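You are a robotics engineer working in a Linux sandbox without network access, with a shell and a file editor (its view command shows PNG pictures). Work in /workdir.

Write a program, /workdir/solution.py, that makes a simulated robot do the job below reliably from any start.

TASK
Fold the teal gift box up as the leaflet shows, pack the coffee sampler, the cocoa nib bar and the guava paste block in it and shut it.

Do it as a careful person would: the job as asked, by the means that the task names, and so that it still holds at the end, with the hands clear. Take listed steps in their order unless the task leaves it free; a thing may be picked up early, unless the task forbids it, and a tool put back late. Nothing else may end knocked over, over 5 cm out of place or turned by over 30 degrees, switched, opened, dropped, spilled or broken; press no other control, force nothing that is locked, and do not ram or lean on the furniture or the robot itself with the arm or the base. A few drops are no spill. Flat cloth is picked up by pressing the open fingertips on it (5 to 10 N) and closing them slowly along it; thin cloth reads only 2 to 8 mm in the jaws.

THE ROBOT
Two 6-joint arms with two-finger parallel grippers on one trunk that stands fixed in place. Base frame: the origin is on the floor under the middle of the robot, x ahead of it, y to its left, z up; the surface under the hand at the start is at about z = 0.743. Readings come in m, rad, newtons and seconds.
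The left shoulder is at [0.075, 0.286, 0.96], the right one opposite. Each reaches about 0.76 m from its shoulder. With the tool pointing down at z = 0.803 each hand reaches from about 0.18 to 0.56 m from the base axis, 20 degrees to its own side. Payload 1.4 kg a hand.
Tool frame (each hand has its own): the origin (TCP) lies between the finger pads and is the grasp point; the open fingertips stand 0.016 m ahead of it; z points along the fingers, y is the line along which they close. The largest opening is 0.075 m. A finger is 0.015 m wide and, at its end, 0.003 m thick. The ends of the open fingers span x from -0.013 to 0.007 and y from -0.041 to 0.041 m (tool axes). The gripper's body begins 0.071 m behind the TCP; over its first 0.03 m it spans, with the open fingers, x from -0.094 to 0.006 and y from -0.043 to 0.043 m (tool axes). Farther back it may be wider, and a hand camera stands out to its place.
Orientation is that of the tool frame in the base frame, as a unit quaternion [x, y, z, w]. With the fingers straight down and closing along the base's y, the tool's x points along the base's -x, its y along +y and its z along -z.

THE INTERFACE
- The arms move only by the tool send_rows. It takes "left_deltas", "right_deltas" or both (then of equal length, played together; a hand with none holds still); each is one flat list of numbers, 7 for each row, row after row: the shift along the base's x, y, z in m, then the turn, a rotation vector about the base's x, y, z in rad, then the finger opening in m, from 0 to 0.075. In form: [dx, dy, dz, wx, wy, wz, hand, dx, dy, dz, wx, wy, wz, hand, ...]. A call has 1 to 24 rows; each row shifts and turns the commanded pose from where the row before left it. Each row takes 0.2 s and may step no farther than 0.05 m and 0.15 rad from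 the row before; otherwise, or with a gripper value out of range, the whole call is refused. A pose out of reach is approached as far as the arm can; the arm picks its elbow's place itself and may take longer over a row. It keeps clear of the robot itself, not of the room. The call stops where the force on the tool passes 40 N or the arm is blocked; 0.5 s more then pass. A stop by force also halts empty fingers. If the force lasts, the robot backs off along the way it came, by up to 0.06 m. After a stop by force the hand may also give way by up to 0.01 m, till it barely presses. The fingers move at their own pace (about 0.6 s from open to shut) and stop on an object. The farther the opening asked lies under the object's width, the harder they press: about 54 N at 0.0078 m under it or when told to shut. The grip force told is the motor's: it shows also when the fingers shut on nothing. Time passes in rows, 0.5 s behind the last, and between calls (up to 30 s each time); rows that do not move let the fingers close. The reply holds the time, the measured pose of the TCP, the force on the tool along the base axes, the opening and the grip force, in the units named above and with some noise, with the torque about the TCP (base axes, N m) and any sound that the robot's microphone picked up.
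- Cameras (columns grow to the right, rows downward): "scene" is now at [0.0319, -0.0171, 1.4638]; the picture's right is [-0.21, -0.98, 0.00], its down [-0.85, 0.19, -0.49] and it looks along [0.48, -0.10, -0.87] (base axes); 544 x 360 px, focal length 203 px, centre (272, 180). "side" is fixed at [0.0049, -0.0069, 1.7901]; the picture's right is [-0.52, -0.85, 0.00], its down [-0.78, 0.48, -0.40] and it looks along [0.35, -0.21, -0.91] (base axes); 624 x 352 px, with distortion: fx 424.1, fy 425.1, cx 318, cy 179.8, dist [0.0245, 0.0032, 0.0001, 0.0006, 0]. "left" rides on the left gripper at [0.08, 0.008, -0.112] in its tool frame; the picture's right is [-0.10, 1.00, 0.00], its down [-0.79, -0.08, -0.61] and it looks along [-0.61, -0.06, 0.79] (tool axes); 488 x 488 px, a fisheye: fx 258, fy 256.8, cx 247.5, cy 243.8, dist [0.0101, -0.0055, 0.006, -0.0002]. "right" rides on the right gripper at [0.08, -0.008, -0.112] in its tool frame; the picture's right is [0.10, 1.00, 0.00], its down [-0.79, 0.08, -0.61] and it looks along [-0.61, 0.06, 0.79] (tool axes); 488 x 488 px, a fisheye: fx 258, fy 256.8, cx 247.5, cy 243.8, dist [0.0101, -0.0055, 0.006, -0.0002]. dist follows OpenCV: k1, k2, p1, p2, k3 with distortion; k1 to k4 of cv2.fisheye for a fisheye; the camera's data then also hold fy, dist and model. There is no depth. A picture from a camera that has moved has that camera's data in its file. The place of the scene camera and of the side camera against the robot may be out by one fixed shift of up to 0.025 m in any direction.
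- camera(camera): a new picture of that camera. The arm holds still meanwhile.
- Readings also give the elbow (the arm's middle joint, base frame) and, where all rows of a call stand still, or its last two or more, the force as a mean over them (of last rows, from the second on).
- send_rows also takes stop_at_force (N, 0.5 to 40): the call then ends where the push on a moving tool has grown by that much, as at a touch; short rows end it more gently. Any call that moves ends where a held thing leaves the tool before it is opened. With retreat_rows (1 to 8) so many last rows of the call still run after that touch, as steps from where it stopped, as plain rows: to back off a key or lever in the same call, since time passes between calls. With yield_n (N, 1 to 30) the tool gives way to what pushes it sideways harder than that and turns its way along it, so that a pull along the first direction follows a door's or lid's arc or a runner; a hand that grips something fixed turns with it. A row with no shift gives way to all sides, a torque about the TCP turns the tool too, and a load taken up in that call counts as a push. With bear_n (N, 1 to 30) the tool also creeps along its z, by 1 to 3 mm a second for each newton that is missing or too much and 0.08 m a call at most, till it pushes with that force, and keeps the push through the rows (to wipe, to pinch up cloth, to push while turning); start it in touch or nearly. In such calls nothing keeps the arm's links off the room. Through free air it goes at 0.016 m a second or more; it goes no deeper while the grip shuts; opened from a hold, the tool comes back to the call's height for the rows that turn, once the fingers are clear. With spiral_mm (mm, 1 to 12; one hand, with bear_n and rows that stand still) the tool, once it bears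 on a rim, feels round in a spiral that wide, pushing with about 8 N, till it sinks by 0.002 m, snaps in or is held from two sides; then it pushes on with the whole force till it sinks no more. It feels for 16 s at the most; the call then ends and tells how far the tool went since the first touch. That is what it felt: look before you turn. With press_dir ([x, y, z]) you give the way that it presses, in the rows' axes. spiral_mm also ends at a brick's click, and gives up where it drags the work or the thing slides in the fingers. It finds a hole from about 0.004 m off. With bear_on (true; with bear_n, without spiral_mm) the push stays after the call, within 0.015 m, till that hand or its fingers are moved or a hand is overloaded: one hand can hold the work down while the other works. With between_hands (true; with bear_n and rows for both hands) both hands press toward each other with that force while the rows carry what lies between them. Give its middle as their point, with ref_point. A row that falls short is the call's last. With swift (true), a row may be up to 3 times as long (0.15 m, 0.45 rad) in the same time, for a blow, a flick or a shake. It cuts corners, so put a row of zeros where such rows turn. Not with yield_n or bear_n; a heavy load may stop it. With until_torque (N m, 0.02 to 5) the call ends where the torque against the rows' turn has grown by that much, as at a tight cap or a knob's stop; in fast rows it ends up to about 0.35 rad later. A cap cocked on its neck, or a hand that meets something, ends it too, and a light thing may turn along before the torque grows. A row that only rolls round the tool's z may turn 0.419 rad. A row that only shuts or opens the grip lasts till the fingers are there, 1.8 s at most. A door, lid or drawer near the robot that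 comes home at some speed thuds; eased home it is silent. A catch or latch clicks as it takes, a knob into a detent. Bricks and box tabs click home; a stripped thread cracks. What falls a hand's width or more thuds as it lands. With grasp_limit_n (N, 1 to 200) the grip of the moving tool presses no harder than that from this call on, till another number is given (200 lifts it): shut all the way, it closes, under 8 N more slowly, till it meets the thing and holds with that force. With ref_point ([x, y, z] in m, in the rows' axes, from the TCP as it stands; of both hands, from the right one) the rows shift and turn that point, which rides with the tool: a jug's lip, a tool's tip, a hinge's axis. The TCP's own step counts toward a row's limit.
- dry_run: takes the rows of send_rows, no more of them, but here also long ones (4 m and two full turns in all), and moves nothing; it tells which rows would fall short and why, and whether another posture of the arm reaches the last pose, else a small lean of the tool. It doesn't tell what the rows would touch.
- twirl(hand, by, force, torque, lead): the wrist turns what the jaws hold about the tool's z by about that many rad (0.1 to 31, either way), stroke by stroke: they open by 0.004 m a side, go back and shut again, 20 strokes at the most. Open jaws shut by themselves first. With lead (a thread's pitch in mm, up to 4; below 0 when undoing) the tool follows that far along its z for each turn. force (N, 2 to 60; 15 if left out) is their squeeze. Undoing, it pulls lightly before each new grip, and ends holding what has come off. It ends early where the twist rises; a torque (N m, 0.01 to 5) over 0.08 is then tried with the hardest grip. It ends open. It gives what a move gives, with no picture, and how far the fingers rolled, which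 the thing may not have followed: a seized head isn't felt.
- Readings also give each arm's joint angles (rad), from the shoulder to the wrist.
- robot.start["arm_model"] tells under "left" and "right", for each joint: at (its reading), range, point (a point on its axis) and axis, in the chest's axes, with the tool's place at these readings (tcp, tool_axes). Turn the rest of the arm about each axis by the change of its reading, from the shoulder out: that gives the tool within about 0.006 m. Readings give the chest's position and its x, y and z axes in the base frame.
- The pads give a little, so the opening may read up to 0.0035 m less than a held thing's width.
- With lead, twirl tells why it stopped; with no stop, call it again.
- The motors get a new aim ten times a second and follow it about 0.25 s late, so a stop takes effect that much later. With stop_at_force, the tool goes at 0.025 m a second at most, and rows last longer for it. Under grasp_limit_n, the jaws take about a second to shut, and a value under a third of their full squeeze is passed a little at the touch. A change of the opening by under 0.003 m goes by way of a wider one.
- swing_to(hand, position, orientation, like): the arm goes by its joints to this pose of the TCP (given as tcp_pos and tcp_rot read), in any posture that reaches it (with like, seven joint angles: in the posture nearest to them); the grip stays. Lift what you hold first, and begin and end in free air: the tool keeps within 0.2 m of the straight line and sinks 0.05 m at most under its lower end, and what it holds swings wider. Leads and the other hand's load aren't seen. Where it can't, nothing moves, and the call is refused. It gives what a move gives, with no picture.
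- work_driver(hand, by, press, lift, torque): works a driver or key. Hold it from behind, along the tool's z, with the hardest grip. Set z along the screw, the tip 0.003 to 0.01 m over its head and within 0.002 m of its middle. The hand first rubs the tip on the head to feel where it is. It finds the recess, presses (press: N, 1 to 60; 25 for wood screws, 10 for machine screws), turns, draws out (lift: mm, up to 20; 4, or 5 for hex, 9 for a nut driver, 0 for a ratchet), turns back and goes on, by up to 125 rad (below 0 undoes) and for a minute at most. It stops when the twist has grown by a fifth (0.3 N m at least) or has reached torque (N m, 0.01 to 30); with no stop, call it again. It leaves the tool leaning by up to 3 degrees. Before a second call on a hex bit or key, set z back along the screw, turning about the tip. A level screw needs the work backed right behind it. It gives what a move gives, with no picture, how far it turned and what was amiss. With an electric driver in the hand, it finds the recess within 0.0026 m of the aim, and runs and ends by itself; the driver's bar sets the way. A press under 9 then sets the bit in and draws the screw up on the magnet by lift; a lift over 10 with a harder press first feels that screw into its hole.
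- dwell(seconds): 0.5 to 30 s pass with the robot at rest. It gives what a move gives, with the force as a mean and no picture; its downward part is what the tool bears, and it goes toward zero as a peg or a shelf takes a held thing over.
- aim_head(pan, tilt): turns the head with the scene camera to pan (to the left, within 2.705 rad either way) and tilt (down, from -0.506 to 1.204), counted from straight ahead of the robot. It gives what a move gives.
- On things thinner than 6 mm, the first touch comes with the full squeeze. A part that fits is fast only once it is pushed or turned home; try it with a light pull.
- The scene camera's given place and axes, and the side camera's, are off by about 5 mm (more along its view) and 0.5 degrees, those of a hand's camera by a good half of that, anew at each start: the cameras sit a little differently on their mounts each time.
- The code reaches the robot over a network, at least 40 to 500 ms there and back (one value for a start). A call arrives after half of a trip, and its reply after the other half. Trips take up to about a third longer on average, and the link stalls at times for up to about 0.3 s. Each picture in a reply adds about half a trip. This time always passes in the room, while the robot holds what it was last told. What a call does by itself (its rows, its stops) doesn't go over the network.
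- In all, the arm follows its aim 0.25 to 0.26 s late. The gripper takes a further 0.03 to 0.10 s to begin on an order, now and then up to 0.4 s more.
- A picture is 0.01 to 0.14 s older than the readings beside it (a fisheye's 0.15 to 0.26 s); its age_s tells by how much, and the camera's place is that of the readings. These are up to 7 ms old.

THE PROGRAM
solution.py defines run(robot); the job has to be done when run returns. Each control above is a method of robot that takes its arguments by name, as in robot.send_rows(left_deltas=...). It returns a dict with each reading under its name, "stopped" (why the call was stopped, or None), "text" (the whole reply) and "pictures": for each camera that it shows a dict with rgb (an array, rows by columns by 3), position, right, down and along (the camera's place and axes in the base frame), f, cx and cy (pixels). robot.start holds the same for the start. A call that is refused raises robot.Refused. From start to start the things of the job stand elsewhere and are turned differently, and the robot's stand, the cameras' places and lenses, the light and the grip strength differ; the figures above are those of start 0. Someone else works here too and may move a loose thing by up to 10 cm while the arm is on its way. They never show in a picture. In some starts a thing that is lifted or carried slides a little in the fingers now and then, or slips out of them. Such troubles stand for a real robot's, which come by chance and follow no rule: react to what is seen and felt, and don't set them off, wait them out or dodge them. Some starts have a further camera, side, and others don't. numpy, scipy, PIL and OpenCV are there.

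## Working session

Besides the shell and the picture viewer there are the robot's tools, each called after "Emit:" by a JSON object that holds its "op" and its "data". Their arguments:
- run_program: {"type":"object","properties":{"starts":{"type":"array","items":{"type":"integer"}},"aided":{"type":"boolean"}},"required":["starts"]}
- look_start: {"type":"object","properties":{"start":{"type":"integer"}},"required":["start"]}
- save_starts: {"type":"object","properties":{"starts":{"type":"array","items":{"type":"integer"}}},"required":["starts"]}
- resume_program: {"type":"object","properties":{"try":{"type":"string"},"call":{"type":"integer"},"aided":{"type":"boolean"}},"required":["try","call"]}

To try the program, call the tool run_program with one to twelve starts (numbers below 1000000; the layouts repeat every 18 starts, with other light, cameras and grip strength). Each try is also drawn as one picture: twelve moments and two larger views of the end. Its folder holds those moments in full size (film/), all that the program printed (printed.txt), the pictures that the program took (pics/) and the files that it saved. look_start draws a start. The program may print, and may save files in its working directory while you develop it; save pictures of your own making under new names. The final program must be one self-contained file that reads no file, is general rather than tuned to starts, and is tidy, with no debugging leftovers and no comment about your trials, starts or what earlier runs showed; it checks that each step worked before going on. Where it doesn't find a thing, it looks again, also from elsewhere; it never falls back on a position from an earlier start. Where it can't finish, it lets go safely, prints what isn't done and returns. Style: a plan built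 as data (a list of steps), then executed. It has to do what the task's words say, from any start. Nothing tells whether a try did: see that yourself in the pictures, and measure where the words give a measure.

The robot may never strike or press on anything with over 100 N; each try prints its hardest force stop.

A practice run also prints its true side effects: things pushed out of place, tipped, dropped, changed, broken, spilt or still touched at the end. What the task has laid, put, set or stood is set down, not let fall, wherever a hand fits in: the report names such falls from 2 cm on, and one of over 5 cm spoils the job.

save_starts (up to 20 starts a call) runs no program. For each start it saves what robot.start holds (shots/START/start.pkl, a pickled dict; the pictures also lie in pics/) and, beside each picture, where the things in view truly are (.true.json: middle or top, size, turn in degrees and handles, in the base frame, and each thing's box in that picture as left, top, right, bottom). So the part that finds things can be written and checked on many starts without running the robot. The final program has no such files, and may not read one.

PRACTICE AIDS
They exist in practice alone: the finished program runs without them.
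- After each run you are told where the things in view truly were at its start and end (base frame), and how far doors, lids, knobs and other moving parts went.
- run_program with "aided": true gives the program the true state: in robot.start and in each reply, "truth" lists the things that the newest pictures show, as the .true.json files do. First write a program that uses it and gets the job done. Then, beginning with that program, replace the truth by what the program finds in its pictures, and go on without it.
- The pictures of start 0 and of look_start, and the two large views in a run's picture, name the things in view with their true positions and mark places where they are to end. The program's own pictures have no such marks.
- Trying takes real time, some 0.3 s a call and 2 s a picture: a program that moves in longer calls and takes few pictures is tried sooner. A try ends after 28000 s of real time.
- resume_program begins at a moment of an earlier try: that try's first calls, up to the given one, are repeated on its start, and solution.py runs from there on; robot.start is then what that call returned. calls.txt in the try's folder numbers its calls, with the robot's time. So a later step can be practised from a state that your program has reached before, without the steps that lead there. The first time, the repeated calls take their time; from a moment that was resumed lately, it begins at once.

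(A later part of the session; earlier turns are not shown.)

```bash
cd /workdir/runs; for d in 057_start4 058_start4 059_start4; do echo "## $d"; ls $d | head -30 | tr '\n' ' '; echo; cut -c1-170 $d/log.txt 2>/dev/null | tail -24 || true; done
```

```text
## 057_start4
calls.txt film film.png log.txt pics printed.txt shot001_goods_scene.pkl shot002_over_left.pkl shot003_over_left.pkl shot004_over_right.pkl shot005_packed_left.pkl shot006_packed_right.pkl shot007_packed_scene.pkl shot008_exc_left.pkl shot009_exc_right.pkl shot010_exc_scene.pkl solution.py state_packed.pkl state_tuck.pkl 
349 out r[259 -30 171] g75 F[ 1 -9 -4] box[421  -7 -91] LBE=90 LFE=90 LIW=90 LOW=90 LWT=89 RIW=90 RLW=-10 ROW=90 RWT=89
[('coffe', array([-50.,   5.,  13.]), 0, 0), ('cocoa', array([-1.,  1., 11.]), -4, 0), ('guava', array([56.,  7., 11.]), -5, 0)]
354 look packed  box[421  -7 -91] LBE=90 LFE=90 LIW=90 LOW=90 LWT=89 RBE=90 RIW=90 RLW=-10 ROW=90 RWT=89
== state packed at call 354 t=917
361 in l[ 59  75 146] g74 F[ 1 -7  0] box[421  -7 -91] BW=85 FW=91 LBE=90 LFE=90 LIW=90 LOW=90 LWT=89 RLW=-10
362 grip l[ 58  75 146] g2 F[-1  1  4] box[422  -7 -92] BW=85 FW=91 LBE=90 LFE=90 LIW=90 LOW=90 LWT=89 RLW=-10
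364 a16 [-6.  1.  2.] [-3. -1.  1.] r[ 20  80 227] g0 F[0 8 1] box[423  -7 -92] BW=85 LBE=90 LFE=90 LIW=90 LOW=90 LWT=89 RLW=-10 RWT=89 TF=10
365 a32 [-4.  2. -1.] [ 2. -1. -0.] r[ 22  66 227] g0 F[-1 11  1] box[422  -6 -92] BW=85 LBE=90 LFE=90 LIW=90 LOW=90 LWT=89 lid=2 RLW=-10 RWT=89 TF=16
366 a49 [-5.  2. -2.] [ 2. -1. -0.] r[ 22  56 223] g0 F[-2 15  4] box[422  -7 -92] BW=85 LBE=90 LFE=90 LIW=90 LOW=90 LWT=89 lid=2 RLW=-10 RWT=89 TF=26
367 a65 [-10.   2.  -8.] [ 2. -0. -1.] r[ 22  52 220] g0 F[1 9 5] box[423  -7 -93] BW=85 LBE=90 LFE=90 LIW=90 LOW=90 LWT=89 lid=2 RLW=-10 RWT=89 TF=31
368 a81 [ 3. -4. -1.] [ 1. -0. -1.] r[ 16  33 201] g0 F[-1  6  5] box[423  -7 -93] BW=85 LBE=90 LFE=90 LIW=90 LOW=90 LWT=89 lid=2 RLW=-10 RWT=89 TF=76
369 a98 [ 1. -1.  4.] [ 1.  3. -2.] r[ 19  33 184] g0 F[0 2 6] box[423  -9 -93] BW=85 LBE=90 LFE=90 LIW=90 LOW=90 LWT=89 RLW=-10 RWT=89 TF=100
370 a114 [-1.  2.  4.] [ 1.  2. -2.] r[ 22  35 172] g0 F[-2  2  7] box[423  -9 -93] BW=85 LBE=90 LFE=90 LIW=90 LOW=90 LWT=89 RLW=-10 RWT=89 TF=118
371 a130 [-2.  2.  2.] [ 3.  3. -2.] r[ 22  41 162] g0 F[ 0 -5  4] box[423  -9 -93] BW=85 LBE=90 LIW=90 LOW=90 LWT=89 lid=2 RBE=90 RLW=-10 RWT=89 TF=134
374 top r[ 20  38 164] g0 F[-2  5  3] box[423  -9 -93] BW=85 LBE=90 LIW=90 LOW=90 LWT=89 RBE=90 RLW=-10 RWT=89 TF=132
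378 rest r[198  29 241] g0 F[-2 -5 -2] box[422  -8 -93] BW=85 FW=91 LBE=90 LFE=90 LIW=90 LOW=90 LWT=89 RLW=-10 TF=78
== state tuck at call 379 t=979
unreachable [(4, array([508., 193., 895.]), [-0.08, 1.01, 0.97, 1.58, 0.36, -1.91])] 7
EXC Trouble('the left hand cannot reach') ['main:1010', 'lid_work:1004', 'start_wings:958', 'two:896', 'move:220']
381 exc l[242 -37 191] g75 F[-3  6  1] box[422  -9 -93] LBE=90 LFE=90 LIW=90 LOW=90 LWT=89 RBE=90 RLW=-10 ROW=90 RWT=89 TF=78
   other finger [241.8  37.3 203.3]
382 exc r[195  35 241] g0 F[-1 -4  0] box[422  -9 -93] LBE=90 LFE=90 LIW=90 LOW=90 LWT=89 RBE=90 RLW=-10 ROW=90 RWT=89 TF=78
   other finger [194.9  35.8 240.9]
end t= 987.5
## 058_start4
calls.txt film film.png log.txt pics printed.txt shot001_flaps_left.pkl shot002_flaps_right.pkl shot003_flaps_scene.pkl shot004_exc_left.pkl shot005_exc_right.pkl shot006_exc_scene.pkl solution.py state_flaps.pkl state_w1.pkl 
386 moved r[119  71 127] g2 F[1 2 2] box[345  -2 -90] BW=84 LIW=90 LOW=90 LWT=89 lid=5 RIW=90 ROW=90 RWT=89 TF=78
387 top r[ 84  39 127] g2 F[ 3  1 -2] box[356  -5 -89] tilt1 z0.746 BW=85 LIW=90 LLW=87 LOW=90 LWT=89 lid=10 RIW=90 RLW=90 ROW=90 RWT=89 TF=78
389 rest r[135  13 151] g30 F[-1  2  1] box[352  -4 -89] FW=91 LIW=90 LLW=50 LOW=90 LWT=89 RIW=90 RLW=52 ROW=90 RWT=89 TF=78
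== state w1 at call 389 t=1014
396 a66 r[107  35 135] g60 F[ 5  8 -4] box[353  -4 -89] BW=87 LIW=90 LLW=63 LOW=90 LWT=89 RIW=90 RLW=62 ROW=90 RWT=89 TF=78
397 a82 r[ 96  32 135] g60 F[ 4  4 -2] box[353  -4 -89] BW=87 LIW=90 LLW=79 LOW=90 LWT=89 RIW=90 RLW=78 ROW=90 RWT=89 TF=78
398 a98 r[ 85  34 135] g56 F[ 3  4 -3] box[354  -4 -89] BW=87 LIW=90 LLW=94 LOW=90 LWT=89 RIW=90 RLW=93 ROW=90 RWT=89 TF=78
399 a112 r[ 77  37 135] g50 F[ 2  1 -3] box[355  -4 -89] BW=87 LIW=90 LLW=108 LOW=90 LWT=89 RIW=90 RLW=106 ROW=90 RWT=89 TF=78
400 set r[ 67  43 135] g32 F[ 2 -1 -2] box[359  -4 -89] BW=86 LIW=90 LLW=123 LOW=90 LWT=89 RIW=90 RLW=123 ROW=90 RWT=89 TF=78
402 top l[ 55  57 135] g17 F[-1  2  2] box[357  -5 -88] BW=86 LIW=90 LLW=156 LOW=90 LWT=89 RIW=90 RLW=156 ROW=90 RWT=89 TF=78
402 top r[ 55  58 135] g17 F[ 2 -2  3] box[357  -5 -88] BW=86 LIW=90 LLW=156 LOW=90 LWT=89 RIW=90 RLW=156 ROW=90 RWT=89 TF=78
404 rest r[171  39 137] g58 F[-5 -5  2] box[359  -3 -89] BW=86 LIW=90 LLW=94 LOW=90 LWT=89 RIW=90 RLW=93 ROW=90 RWT=89 TF=77
410 look flaps  box[359  -3 -89] FW=91 LIW=90 LLW=94 LOW=90 LWT=89 RIW=90 RLW=93 ROW=90 RWT=89 TF=77
== state flaps at call 410 t=1069
415 bent r[ 16  41 163] g32 F[-1  2  6] box[364  -5 -91] BW=86 FW=91 LIW=90 LLW=93 LOW=90 LWT=89 lid=4 RIW=90 RLW=93 RWT=89 TF=134
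416 pinched r[ 15  49 160] g28 F[  5 -13   0] box[364  -5 -92] BW=86 FW=91 LIW=90 LLW=93 LOW=90 LWT=89 RIW=90 RLW=93 RWT=89 TF=142
417 lid15 [-13.   2.   2.] r[ 12  31 156] g30 F[0 4 0] box[362  -5 -92] BW=87 FW=91 LIW=90 LLW=93 LOW=90 LWT=89 lid=6 RIW=90 RLW=93 RWT=89 TF=140
  !418 t=1088 stopped in row 5 (right hand): the held thing left the tool; the commanded pose is now the measured one
EXC Trouble('stopped in row 5 (right hand): the held thing left the tool; the commanded pose is now the measured one') ['main:1008', 'shut:996', 'both:991', 'go:495', 'mo
418 exc l[ 31 -68  24] g0 F[ 0 -1  0] box[360  -5 -93] BW=91 FW=91 LIW=90 LLW=93 LOW=90 LWT=89 lid=9 RIW=90 RLW=93 RWT=89 TF=140
   other finger [ 31.5 -68.3  23.6]
419 exc r[ 13  13 151] g30 F[ 3 -4  0] box[360  -5 -93] BW=91 FW=91 LIW=90 LLW=93 LOW=90 LWT=89 lid=9 RIW=90 RLW=93 RWT=89 TF=140
   other finger [ 14.2  42.7 155.5]
end t= 1087.8
## 059_start4
calls.txt film film.png log.txt pics printed.txt shot001_half_scene.pkl shot002_shut_left.pkl shot003_shut_right.pkl shot004_shut_scene.pkl shot005_end_left.pkl shot006_end_right.pkl shot007_end_scene.pkl solution.py 
415 bent r[ 15  41 161] g32 F[ 3 -9  3] box[364  -5 -91] BW=86 FW=91 LBE=90 LIW=90 LLW=93 LOW=90 LWT=89 lid=3 RLW=93 RWT=89 TF=135
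416 pinched r[ 15  50 159] g27 F[-1  3  4] box[363  -5 -92] BW=86 FW=91 LBE=90 LIW=90 LLW=93 LOW=90 LWT=89 RLW=93 RWT=89 TF=144
417 lid15 [-14.   3.   3.] r[ 13  32 155] g29 F[1 0 0] box[363  -5 -92] BW=88 FW=91 LBE=90 LIW=90 LLW=93 LOW=90 LWT=89 lid=6 RLW=93 RWT=89 TF=142
418 lid30 [-11.   3.  -6.] r[ 14   7 148] g29 F[2 2 1] box[359  -7 -94] BW=91 FW=91 LBE=90 LIW=90 LLW=93 LOW=90 LWT=89 lid=13 RLW=93 RWT=89 TF=143
419 lid45 [-14.  -1. -13.] r[  9  -9 134] g33 F[0 3 0] box[359  -6 -94] BW=91 FW=91 LBE=90 LIW=90 LLW=93 LOW=90 LWT=89 lid=23 RLW=93 RWT=89 TF=141
420 lid60 [-14.  -7. -11.] r[  4 -20 106] g34 F[1 1 6] box[360  -6 -94] BW=91 FW=91 LIW=90 LLW=93 LOW=90 LWT=89 lid=40 RIW=90 RLW=93 RWT=89 TF=146
421 lid72 [-12.  -6. -14.] r[  4 -24  89] g29 F[-2  3  1] box[360  -6 -94] FW=91 LIW=90 LLW=93 LOW=90 LWT=89 lid=56 RIW=90 RLW=93 ROW=90 RWT=89 TF=150
  !423 t=1098 stopped in row 3 (right hand): the held thing left the tool; the commanded pose is now the measured one
423 eased r[  5 -32  97] g28 F[ 2 -1  3] box[ 352   -8 -101] FW=91 LIW=90 LLW=93 LOW=90 LWT=89 lid=52 RIW=90 RLW=93 ROW=90 RWT=89 TF=151
424 off r[  7 -21  93] g60 F[ 2 -3  5] box[ 349  -10 -102] FW=90 LIW=91 LLW=93 LOW=90 LWT=89 lid=71 RIW=90 RLW=93 ROW=90 RWT=89 TF=103
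425 pressed r[ 17 -38  61] g60 F[ 9 -8 32] box[ 346  -12 -102] FW=89 LIW=91 LLW=93 LOW=90 LWT=89 lid=91 RIW=90 RLW=93 ROW=90 RWT=89 TF=97
427 shut r[ 16 -68 121] g60 F[ 0 -1 -4] box[ 347  -11 -102] BW=91 FW=89 LLW=93 LWT=89 lid=90 RBE=90 RIW=90 RLW=93 ROW=90 RWT=89 TF=92
432 look shut  box[ 347  -11 -102] FW=89 LIW=91 LLW=93 LOW=90 LWT=89 lid=90 RIW=90 RLW=93 ROW=90 RWT=89 TF=92
438 look end  box[ 347  -11 -102] FW=89 LIW=91 LLW=93 LOW=90 LWT=89 lid=90 RIW=90 RLW=93 ROW=90 RWT=89 TF=92
end t= 1155.3
```

```bash
cd /workdir; wc -l src/*.py; cat dev/mk.sh; cat src/e_plan.py
```

```text
  297 src/a_core.py
  295 src/b_see.py
   85 src/bb_things.py
  164 src/c_job.py
  173 src/d1_goods.py
  353 src/d2_walls.py
  144 src/d3_lid.py
  117 src/e_plan.py
 1628 total
#!/bin/bash
# mk.sh LAST [RUNDIR-prefix STATE]   (extra code in $X)
cd /workdir/dev; cat $(LC_ALL=C ls ../src/*.py) dbg.py $X > ../solution.py; echo "LAST = $1" >> ../solution.py
[ -n "$2" ] && python3 -c "
import base64,zlib,glob,pickle
b=open(glob.glob('/workdir/runs/$2*/state_$3.pkl')[0],'rb').read(); print('call',pickle.loads(b)['n'])
open('../solution.py','a').write('\nSTATE=%r\n'%base64.b64encode(zlib.compress(b)))"
python3 -m py_compile ../solution.py


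# ---------------------------------------------------------------- the plan

HIGH_POSES = [((130, -20, 150), dict(lean=10)), ((110, 40, 110), dict(lean=25, roll=70))]
LOW_POSES = [((110, -40, 130), dict(lean=5)), ((170, 0, 50), dict(lean=-10)), ((90, -60, 60), dict(lean=20, roll=90)),
             ((120, 90, 60), dict(lean=35, nod=15))]


def get_bearings(job):
    """Finds the blank, the leaflet and the goods, and learns the arms' errors."""
    job.hover(HANDS, 290, 0, 200, roll=0, place=berth(300))
    job.find_blank()
    job.calibrate(HIGH_POSES + LOW_POSES[1:], berth(np.clip(job.sight.place[0], 320, 400)))
    gauge(job)  #D
    job.survey(list(GOODS))
    job.robot.aim_head(pan=0, tilt=1.05)
    job.leaflet = np.median([find_leaflet(view) for view in job.table_views[2::3] + [job.find_blank()]])
    log('leaflet', job.leaflet, [find_leaflet(view) for view in job.table_views])  #D


def slide_blank(job):
    drag(job, next_stroke(job, job.sight.place))


def blank_in_place(job):
    return (np.abs(offset(job.sight.place, next_stroke(job, job.sight.place))) < [12, 20, 5]).all()


def take_measure(job):
    job.calibrate(LOW_POSES, berth(max(job.sight.place[0], 330)))
    gauge(job)  #D
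    job.measured = True


def folds_over(angle, *names):
    return lambda job: all(job.sight.folds[name] > angle for name in names)


# A step: what it is for, its action, the test of its result, how often it may be tried, the creases that it
# changes (None: the box needs no new look) and where the box has to stand for it.
Step = namedtuple('Step', 'aim act done tries creases stand', defaults=(3, None, None))

# Where the box has to stand: its distance from the robot, and by how much its x, y and turn may be off.
FOR_FRONT, FOR_BACK = (372, (14, 25, 7)), (328, (32, 25, 7))
FOR_SIDES, FOR_LID = (415, (18, 25, 7)), (347, (14, 15, 5))
WINGS = ('left wing', 'right wing')

PLAN = [
    Step('find the things on the table', get_bearings, lambda job: job.leaflet and len(job.goods) == len(GOODS)),
    *[Step(f'lay the {name} ready', partial(set_aside, name=name), partial(lies_ready, name=name), 4) for name in GOODS],
    Step('slide the blank in front of the robot', slide_blank, blank_in_place, 20, []),
    Step('measure the blank', take_measure, lambda job: job.measured),
    *[Step(f'start the {hand} side flap', partial(start_side_flap, hand=hand), folds_over(11, f'{hand} inner'), 8,
           [f'{hand} inner']) for hand in ('left', 'right')],
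    Step('start the back wall', start_back, folds_over(20, 'back'), 12, ['back']),
    Step('start the front wall', start_front, folds_over(42, 'front'), 12, ['front'], FOR_FRONT),
    Step('fold the front wall up', front_wall, folds_over(76, 'front'), 3, ['front'], FOR_FRONT),
    Step('fold the back wall up', back_wall, folds_over(68, 'back'), 3, ['back', 'lid'], FOR_BACK),
    *[Step(f'fold the {hand} {wall} ear in', partial(fold, hand=hand), folds_over(70, f'{hand} {wall} ear'), 4,
           [f'{hand} {wall} ear', wall], FOR_SIDES) for wall, fold in (('back', back_ear), ('front', front_ear)) for hand in HANDS],
    *[Step(f'roll the {hand} side wall over the ears', partial(side_wall, hand=hand), lambda job, hand=hand: hand in job.clicked, 3,
           [f'{hand} {part}' for part in ('outer', 'top', 'inner')] + ['front', 'back'], FOR_SIDES) for hand in ('right', 'left')],
    *[Step(f'pack the {name}', partial(pack, name=name), partial(is_packed, name=name), 4, [], (385, (55, 35, 12))) for name in GOODS],
    Step('fold the tuck', fold_tuck, folds_over(62, 'tuck'), 3, ['tuck'], FOR_LID),
    Step('start the wings', start_wings, folds_over(35, *WINGS), 3, WINGS, FOR_LID),
    Step('fold the wings in', fold_wings, folds_over(86, *WINGS), 3, WINGS, FOR_LID),
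    Step('shut the lid', shut, folds_over(84, 'lid'), 4, ['lid', 'tuck'], FOR_LID)]


def attempt(job, action, creases):
    """Runs an action, gets out of any trouble and looks at the box again."""
    before, spread = job.sight.shape.copy(), 3
    try:
        action(job)
    except (Trouble, job.robot.Refused) as trouble:
        print(f'  trouble: {trouble}')
        in_trouble(job, trouble)  #D
        job.let_go()
        spread = 12
    if creases is not None:
        job.look(before, creases, spread)


def bring_box(job, distance, leeway):
    """Moves the box until it stands square at this distance."""
    goal = berth(distance)
    for _ in range(3):
        if (np.abs(offset(job.sight.place, goal)) < leeway).all():
            break
        log('-- bring', goal)  #D
        means = carry_by_front if job.sight.folds['front'] > 70 else drag
        attempt(job, partial(means, goal=goal), [])


def perform(job, step):
    for _ in range(step.tries):
        if step.done(job):
            break
        announce(job, step)  #D
        if step.stand:
            bring_box(job, *step.stand)
        attempt(job, step.act, step.creases)
    if not step.done(job):
        raise Trouble(f'it did not work in {step.tries} tries')


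def run(robot):
    job = Job(robot)
    for index, step in enumerate(PLAN):
        try:
            perform(job, step)
        except Trouble as trouble:
            job.let_go()
            print(f'Stopped at "{step.aim}": {trouble}. Not done:', '; '.join(later.aim for later in PLAN[index:]))
            return
    print('The box is folded, packed and shut.')
```

```bash
cd /workdir; cat src/d2_walls.py
```

```text
# ---------------------------------------------------------------- moving the box

def next_stroke(job, place):
    """Where one more stroke takes the flat blank on its way to the first working place."""
    change = offset(place, berth(np.clip(job.leaflet - 325, 300, 350)))
    goal = place + change / max(1, abs(change[2]) / 45, np.linalg.norm(change[:2]) / 130)
    goal[0] = min(goal[0], max(job.leaflet - 20 - (CARD.points @ rot_z(goal[2])[0, :2]).max(), 300))
    return goal


def drag(job, goal, press=10):
    """Both hands press on the card and slide it to a new place."""
    start = job.sight.place.copy()
    change = offset(start, goal)

    def spot(hand, t):
        return start[:2] + 1.1 * change[:2] * t + rot_z(change[2] * (t - 0.5))[:2, :2] @ [0, -SIDE[hand] * 100]

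    def at(hand, t, Z, force=0, pull=0, floor=0):
        x, y = spot(hand, t)
        along = spot(hand, t + 0.01) - (x, y)
        way = job.way(hand, 0, 0, Z, nod=np.interp(x, [210, 300, 450, 600], [-30, 0, 0, 30]), lean=8, place=(x, y, -90), floor=floor)
        return way._replace(push=np.r_[along / (np.linalg.norm(along) + 1e-9) * force * pull, -force])

    job.arms.swing({h: at(h, 0, 110) for h in HANDS})
    job.both(at, (0, 12), step=45)
    job.both(at, (0, -1, 0, 0, -9), (0, 3, press), step=10)
    job.both(at, *[(t, 3, press, 0.35) for t in np.linspace(0, 1, 5)], step=12)
    job.arms.settle(*HANDS, within=4)
    job.both(at, (1, 3, press))
    job.sight.place[:] = start + change
    job.arms.forget()
    job.both(at, (1, 6), (1, 20), (1, 110))


def on_front_wall(job, hand, grip=0, out=0, press=0, angle=None, place=None):
    a = angle or job.sight.folds['front']
    way = job.way(hand, 42, -61.5 - 38 * cos(a), 1.5 + 38 * sin(a), lean=36, roll=90, nod=90 - a, grip=grip, place=place)
    return drawn_back(way, out)._replace(push=np.array([0, 0, -press]))


def take_front_wall(job, hand):
    at = partial(on_front_wall, job, hand)
    job.arms.swing({hand: at(45, 120)})
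    job.go(hand, at(45, 50))
    job.arms.settle(hand, within=2)
    job.go(hand, at(45), step=15)
    job.arms.settle(hand)
    job.go(hand, *[at()] * 4, grasp_limit_n=200)
    rep(job, 'front wall', hand)  #D
    if not 0.8 < job.arms.opening(hand) < 7:
        raise Trouble('the hand missed the front wall')


def carry_by_front(job, goal):
    """One hand takes the front wall and slides the box to a new place."""
    hand = max(HANDS, key=lambda h: job.arms.margin(h, on_front_wall(job, h), on_front_wall(job, h, out=100)))
    at = partial(on_front_wall, job, hand)
    take_front_wall(job, hand)
    job.go(hand, at(0, 2), at(0, 2, place=goal), at(place=goal), step=10)
    job.sight.place[:] = goal
    job.arms.settle(hand, within=3)
    job.go(hand, *[at(40)] * 3, at(40, 100), step=15)


# ---------------------------------------------------------------- the first creases

def pinch(job, hand, X, Y, axis, sign, most, length, now, hold=9, meanwhile=None, **how):
    """Raises a flap that lies low: one fingertip pins the card behind the crease, the other takes the flap's edge.

    The hand then tilts about the first fingertip, by up to most degrees of lean or nod (axis).
    """
    span, press, level = 7 + length * cos(now), np.interp(now, [4, 18], [20, 12]), -3.2

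    def at(Z, press=0, tilt=level, gap=75, grip=None, out=0):
        return job.way(hand, X + out, Y, Z, gap=gap, grip=grip, push=(0, 0, -press), floor=-9, **{axis: sign * tilt}, **how)

    rise = next((n for n in range(int(most), 0, -2) if job.arms.margin(hand, at(3, 0, n, span)) > 0.1), 0)
    job.go(hand, at(90), at(25))
    job.go(hand, at(9), step=10)
    job.arms.settle(hand)
    job.go(hand, at(-1), at(-1), at(3, press), step=10)
    rep(job, 'land', hand, how['finger'])  #D
    grip = span - 15
    job.go(hand, *[at(3, press, level, span, grip)] * 4, grasp_limit_n=15)
    gap = job.arms.opening(hand)
    rep(job, f'shut {span:.0f}', hand, how['finger'])  #D
    job.go(hand, at(3, press, 8, gap, grip), at(3, 10, rise, gap - 3, grip), step=10 if now > 8 else 30)
    rep(job, f'risen {rise}', hand, how['finger'])  #D
    if now > 22 and sign < 0:
        gap, grip = grip - 8, grip - 12
        job.go(hand, *[at(3, 10, rise, gap, grip)] * 2)
    if meanwhile:
        meanwhile(now + rise - 8)
        low, out = rise, [at(10, 0, rise, out=25), at(28, 0, rise, out=65), at(80, 0, rise * 0.6, out=90)]
    else:
        job.arms.wait(hold)
        low = max(rise - 0.4 * (now + rise) - 2, 0)
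        out = [drawn_back(at(28, 0, low), 30), at(110, 0, low * 0.4)]
    job.go(hand, at(3, 10, low, gap, grip), step=10)
    job.go(hand, at(3, 10, low, (gap + 75) / 2), *[at(3, 10, low)] * 2, at(4, 0, low), *out, grasp_limit_n=200)
    job.arms.forget()
    return 0.6 * (now + rise - 8)


def start_side_flap(job, hand):
    """Bends the end of a side flap up a little, so that a finger gets under it later."""
    job.hover([OTHER[hand]])
    name = f'{hand} inner'
    job.sight.expect({name: pinch(job, hand, 160, 0, 'lean', -1, 42, 63, max(job.sight.folds[name], 0), hold=1, finger=-1)})


def start_back(job):
    now = max(job.sight.folds['back'], 0)
    job.hover(['left'])
    job.sight.expect({'back': pinch(job, 'right', 118, 53.5, 'nod', 1, min(56, 78 - now), 62, now, roll=90, finger=-1)})


def start_front(job):
    now = max(job.sight.folds['front'], 0)
    job.hover(['right'])
    job.sight.expect({'front': pinch(job, 'left', 62, -54.5, 'nod', -1, 44, 64, now, roll=90, finger=1)})


# ---------------------------------------------------------------- the front and back walls

def front_wall(job, top=149):
    """Grips the front wall and folds it far over, so that it springs back to upright."""
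    hand, near = 'left', berth(332)

    def at(a, grip=0, r=35, out=0, press=0, place=None):
        return job.way(hand, 55 + max(r - 60, 0) * 0.3, -61.5 - r * cos(a) - out * sin(a), 1.5 + r * sin(a) - out * cos(a),
                       lean=42, roll=90, nod=90 - a, grip=grip, push=(0, 0, -press), place=place)

    now = job.sight.folds['front']
    first = min(now + 30, 88)
    out = np.interp(now, [58, 80], [12, 0])
    job.hover(['right'])
    job.go(hand, at(90, 75, 120, 25), at(first, 75, 85, out), at(first, 75, 42, out), step=20)
    job.arms.settle(hand)
    job.go(hand, at(first, 50, 42, out), at(first, 25, 40, out / 2), *[at(first, 0, 36)] * 2, grasp_limit_n=200)
    rep(job, 'grip', hand)  #D
    job.go(hand, at(90, r=46), at(90, r=46, place=near), step=15)
    job.sight.place[:] = near
    job.arms.settle(hand)
    job.go(hand, *[at(90, r=32)] * 2, step=5)
    r = np.clip(job.tip(hand)[2] - 1, 30, 46)
    job.arms.forget()
    job.go(hand, *[at(a, r=r, press=(a - 90) / 8) for a in (105, 120, 135, top)])
    rep(job, 'over', hand)  #D
    job.sight.expect({'front': 86})
    job.arms.wait(10)
    job.go(hand, *[at(a, r=r) for a in (135, 120, 105, 88)])
    job.go(hand, *[at(88, 45, r)] * 3, at(88, 45, 110))


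def back_wall(job, top=148):
    """Both hands grip the back wall by its ears and fold it far over."""
    far, now = berth(410), job.sight.folds['back']

    def at(hand, a, grip=0, out=0, press=0, up=0, place=None):
        r = 43 + up + max(out - 50, 0) * 0.5
        return job.way(hand, 133 + out, 61.5 + r * cos(a), 1.5 + r * sin(a) + np.interp(a, [70, 90], [0, 1]),
                       lean=52, roll=90, nod=a - 90, grip=grip, push=(0, 0, -press), place=place)

    def take(a):
        a = np.clip(a, 60, 88)
        job.go('left', at('left', a, 75, 45), at('left', a, 75), step=15)
        job.go('left', *[at('left', a)] * 2, grasp_limit_n=200)
        rep(job, f'take {a:.0f}', 'left')  #D

    job.go('left', job.way('left', 220, -20, 150, lean=40, roll=90, gap=75), at('left', 80, 75, 100))
    if now < 55:
        pinch(job, 'right', 118, 53.5, 'nod', 1, min(52, 90 - now), 62, now, meanwhile=take, roll=90, finger=-1)
    else:
        take(now + 10)
    job.arms.move({'left': [at('left', 88)],
                   'right': [job.way('right', 230, 20, 110, lean=30, roll=90, gap=75), at('right', 88, 75, 100)]})
    job.go('right', at('right', 88, 75), step=15)
    job.go('right', *[at('right', 88)] * 2, grasp_limit_n=200)
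    job.go('left', *[at('left', 88, 25)] * 3, *[at('left', 88)] * 4)
    rep(job, 'both', 'right')  #D
    job.both(at, (88, 0, 0, 0, 3), (88, 0, 0, 0, 3, far), step=15)
    job.sight.place[:] = far
    job.both(at, *[(a, 0, 0, (a - 88) / 30) for a in (105, 120, 135, top)])
    rep(job, 'over', 'right')  #D
    job.sight.expect({'back': 80})
    job.arms.wait(10)
    job.both(at, (130,), (115,), (100,), (86,))
    job.both(at, *[(86, 50)] * 3, (86, 50, 70))


# ---------------------------------------------------------------- the ears

ENDS = {'back': 1, 'front': -1}

# The strokes that fold an ear: the ear's angles along each, and the hand's tilts at them.
# The first stroke on a back ear brings it forward, so that the hand stays clear of the wing above it.
EAR_STROKES = {
    'back': [([-18, 25, 72], dict(lean=[52, 55, 56], nod=[8, 8, 14], roll=[0, 0, 0])),
             ([15, 55, 100, 115, 130, 152], dict(lean=[46, 47, 46, 40, 30, 30], nod=[28, 24, 22, 30, 30, 30], roll=[80] * 6))],
    'front': [([-20, 25, 55, 80, 100, 115, 130, 150], dict(
        lean=[34, 35, 46, 48, 48, 48, 46, 42], nod=[20, 28, 22, 12, 3, 0, 0, -5], roll=[80, 80, 80, 80, 80, 75, 62, 60]))]}


def fold_ear(job, hand, wall):
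    """A fingertip pushes an ear far in, so that it springs back to a right angle."""
    name, end = f'{hand} {wall} ear', ENDS[wall]

    def at(a, force=1, r=44, high=None, off=6):
        high = high or np.interp(a, [0, 75, 140], [21, 28, 16])
        return job.behind(hand, name, (95 + r, end * (61.5 + high)), {name: a}, force * max(a, 0) / 45, off, **ramp(a, angles, **tilts))

    for angles, tilts in EAR_STROKES[wall]:
        first, top = angles[0], angles[-1]
        job.arms.swing({hand: at(first, 0, 100, 95, 9)})
        job.go(hand, at(first, 0, 75, 28, 9), at(first, 0, 44, 22, 9), step=20)
        job.go(hand, *map(at, np.linspace(first + 20, top, 9)), step=10)
        job.arms.settle(hand, within=4, most=8)
        rep(job, f'{wall} top', hand)  #D
        job.sight.expect({name: 0.61 * top})
        job.arms.wait(10 if top > 90 else 2)
        job.arms.trim[hand] *= 0.3
        rest = 0.5 * top
        job.go(hand, *[at(a, (a - rest) / (top - rest), high=20) for a in np.linspace(top - 10, rest, 4)], step=12)
        job.go(hand, drawn_back(at(rest, 0, 50, 25, 15), 90))


def back_ear(job, hand):
    """Folds a back ear in while the other hand holds the base down."""
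    other = OTHER[hand]

    def pin(Z, press=0, floor=3):
        return job.way(other, 45 + max(Z, 0) * 0.3, -max(Z, 0) * sin(10), Z, lean=32, roll=90, nod=10, floor=floor,
                       push=(0, 0, -press))

    job.hover([hand])
    job.go(other, pin(110), pin(20))
    job.go(other, *[pin(-9, 0, -1)] * 2, pin(0, 14), step=10)
    fold_ear(job, hand, 'back')
    job.go(other, pin(0), pin(30), pin(110))


def front_ear(job, hand):
    """Folds a front ear in while the other hand holds the wall, leaning out so that the ear clears the floor."""
    other = OTHER[hand]
    hold = partial(on_front_wall, job, other)
    job.hover([hand])
    take_front_wall(job, other)
    job.sight.expect({'front': 83})
    job.go(other, hold(press=3), step=8)
    fold_ear(job, hand, 'front')
    job.sight.expect({'front': 87})
    job.go(other, hold(), *[hold(40)] * 3, hold(40, 100), step=15)


# ---------------------------------------------------------------- the side walls

def on_back_ear(job, hand, grip=0, press=0, up=0, angle=None):
    a = angle or job.sight.folds['back']
    nod = 40 - (90 - a) * 0.5
    return job.way(hand, 94, 61.5 + 26 * cos(a) - 38 * sin(a) - up * sin(nod) * 0.6, 1.5 + 26 * sin(a) + 38 * cos(a) + up,
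                   nod=nod, grip=grip, push=(0, 0, -press))


def take_back_ear(job, hand):
    at = partial(on_back_ear, job, hand)
    job.arms.swing({hand: at(62, 0, 100)})
    job.go(hand, at(62, 0, 50))
    job.arms.settle(hand)
    job.go(hand, at(62), step=15)
    job.arms.settle(hand)
    job.go(hand, *[at()] * 4, at(0, 3), grasp_limit_n=200)
    rep(job, 'ear', hand)  #D
    if job.arms.opening(hand) < 0.8:
        raise Trouble('the hand missed the back ear')


def roll_over(job, hand, meanwhile):
    """The shut fingers slide under a side flap and raise it; then one keeps it upright while the other rolls it over."""
    def at(X, Z, lean, nod, gap=0, inward=0, down=0):
        return job.way(hand, X, -12, Z, lean=lean, nod=nod, gap=gap, finger=-1, push=(-inward, 0, -down), floor=5)

    job.arms.swing({hand: at(260, 90, 56, 12)})
    job.go(hand, at(255, 22, 56, 12))
    job.go(hand, at(248, 8, 56, 12), step=10)
    job.arms.settle(hand, within=2)
    job.go(hand, at(205, 8, 56, 12), at(184, 10, 56, 12, 0, 1), step=10)
    rep(job, 'under', hand, 1)  #D
    job.arms.forget()
    job.go(hand, *[at(98 + (86 - a / 15) * cos(a), 2 + (86 - a / 15) * sin(a), min(54, 70 - a / 2), 12 + a / 8, 0, 2 * sin(a), -2 * cos(a))
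                   for a in range(16, 89, 18)], step=10)
    rep(job, 'raised', hand, 1)  #D
    job.go(hand, *[at(96, 84, 22, 23, 54, 2)] * 3, at(76, 83, 33, 23, 54, 2), step=8)
    rep(job, 'spread', hand, 1)  #D
    job.go(hand, at(61, 71, 25, 25, 48, 2, 2), at(55, 55, 10, 25, 49, 1, 2), step=8)
    job.sight.expect({f'{hand} outer': 60, f'{hand} top': 35, f'{hand} inner': 55})
    meanwhile()
    job.go(hand, at(59, 36, 0, 25, 44, 0, 3), at(69, 26, 0, 25, 35, 0, 2), step=8)
    job.arms.wait(3)
    rep(job, 'rolled', hand, 1)  #D


def press_home(job, hand):
    """Squeezes a rolled wall and presses it down with the palm till its tabs click."""
    def at(Z, grip, press=0):
        return job.way(hand, 94.5, 22, Z, nod=45, grip=grip, push=(0, 0, -press))

    def astride(gap, Y=22, nod=45):
        return job.way(hand, 100 + (gap - 10) / 6, Y, 24, nod=nod, gap=gap, finger=1)

    heard = job.arms.heard
    job.go(hand, astride(32, 10, 35), step=8)
    for _ in range(3):
        job.go(hand, astride(26), step=8)
        job.go(hand, astride(18), *[at(24, 0)] * 7, grasp_limit_n=200)
        tab(job, 'squeezed', hand)  #D
        if not 4.5 < job.arms.opening(hand) < 15:
            raise Trouble(f'the {hand} side flap did not roll over')
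        for press, squeeze in ((10, 18), (18, 18), (20, 12), (22, 8), (22, 4)):
            job.go(hand, *[at(15, 0, press)] * 3, step=8, grasp_limit_n=squeeze)
            tab(job, f'palm{press}', hand)  #D
        job.go(hand, *[at(15, 26, press)] * 3, at(18, 26, 3), grasp_limit_n=200)
        tab(job, 'open', hand)  #D
        if job.arms.heard > heard:
            job.clicked.add(hand)
            break


def side_wall(job, hand):
    """Rolls one side wall over the ears while the other hand holds the box."""
    other = OTHER[hand]
    hold = partial(on_front_wall, job, other)

    def square_walls():
        job.go(other, hold(press=3, angle=92), *[hold(40, angle=88)] * 3, hold(40, 100, angle=88), step=15)
        take_back_ear(job, other)
        job.go(other, on_back_ear(job, other, 0, 3, angle=82), on_back_ear(job, other, 0, 6, angle=94), step=8)
        job.arms.settle(other, within=4, most=10)
        rep(job, 'square', other)  #D

    job.hover([hand])
    take_front_wall(job, other)
    job.go(other, hold(press=12, angle=85 if job.clicked else 82), step=8)
    roll_over(job, hand, (lambda: None) if job.clicked else square_walls)
    press_home(job, hand)
    job.arms.forget()
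    for h in (hand, other):
        way = drawn_back(job.arms.way[h], 0)._replace(grip=40 if hand in job.clicked or h == other else 75)
        job.go(h, way, way, way, drawn_back(way, 90), step=15)
    job.sight.expect({'front': 87, 'back': 84})
```

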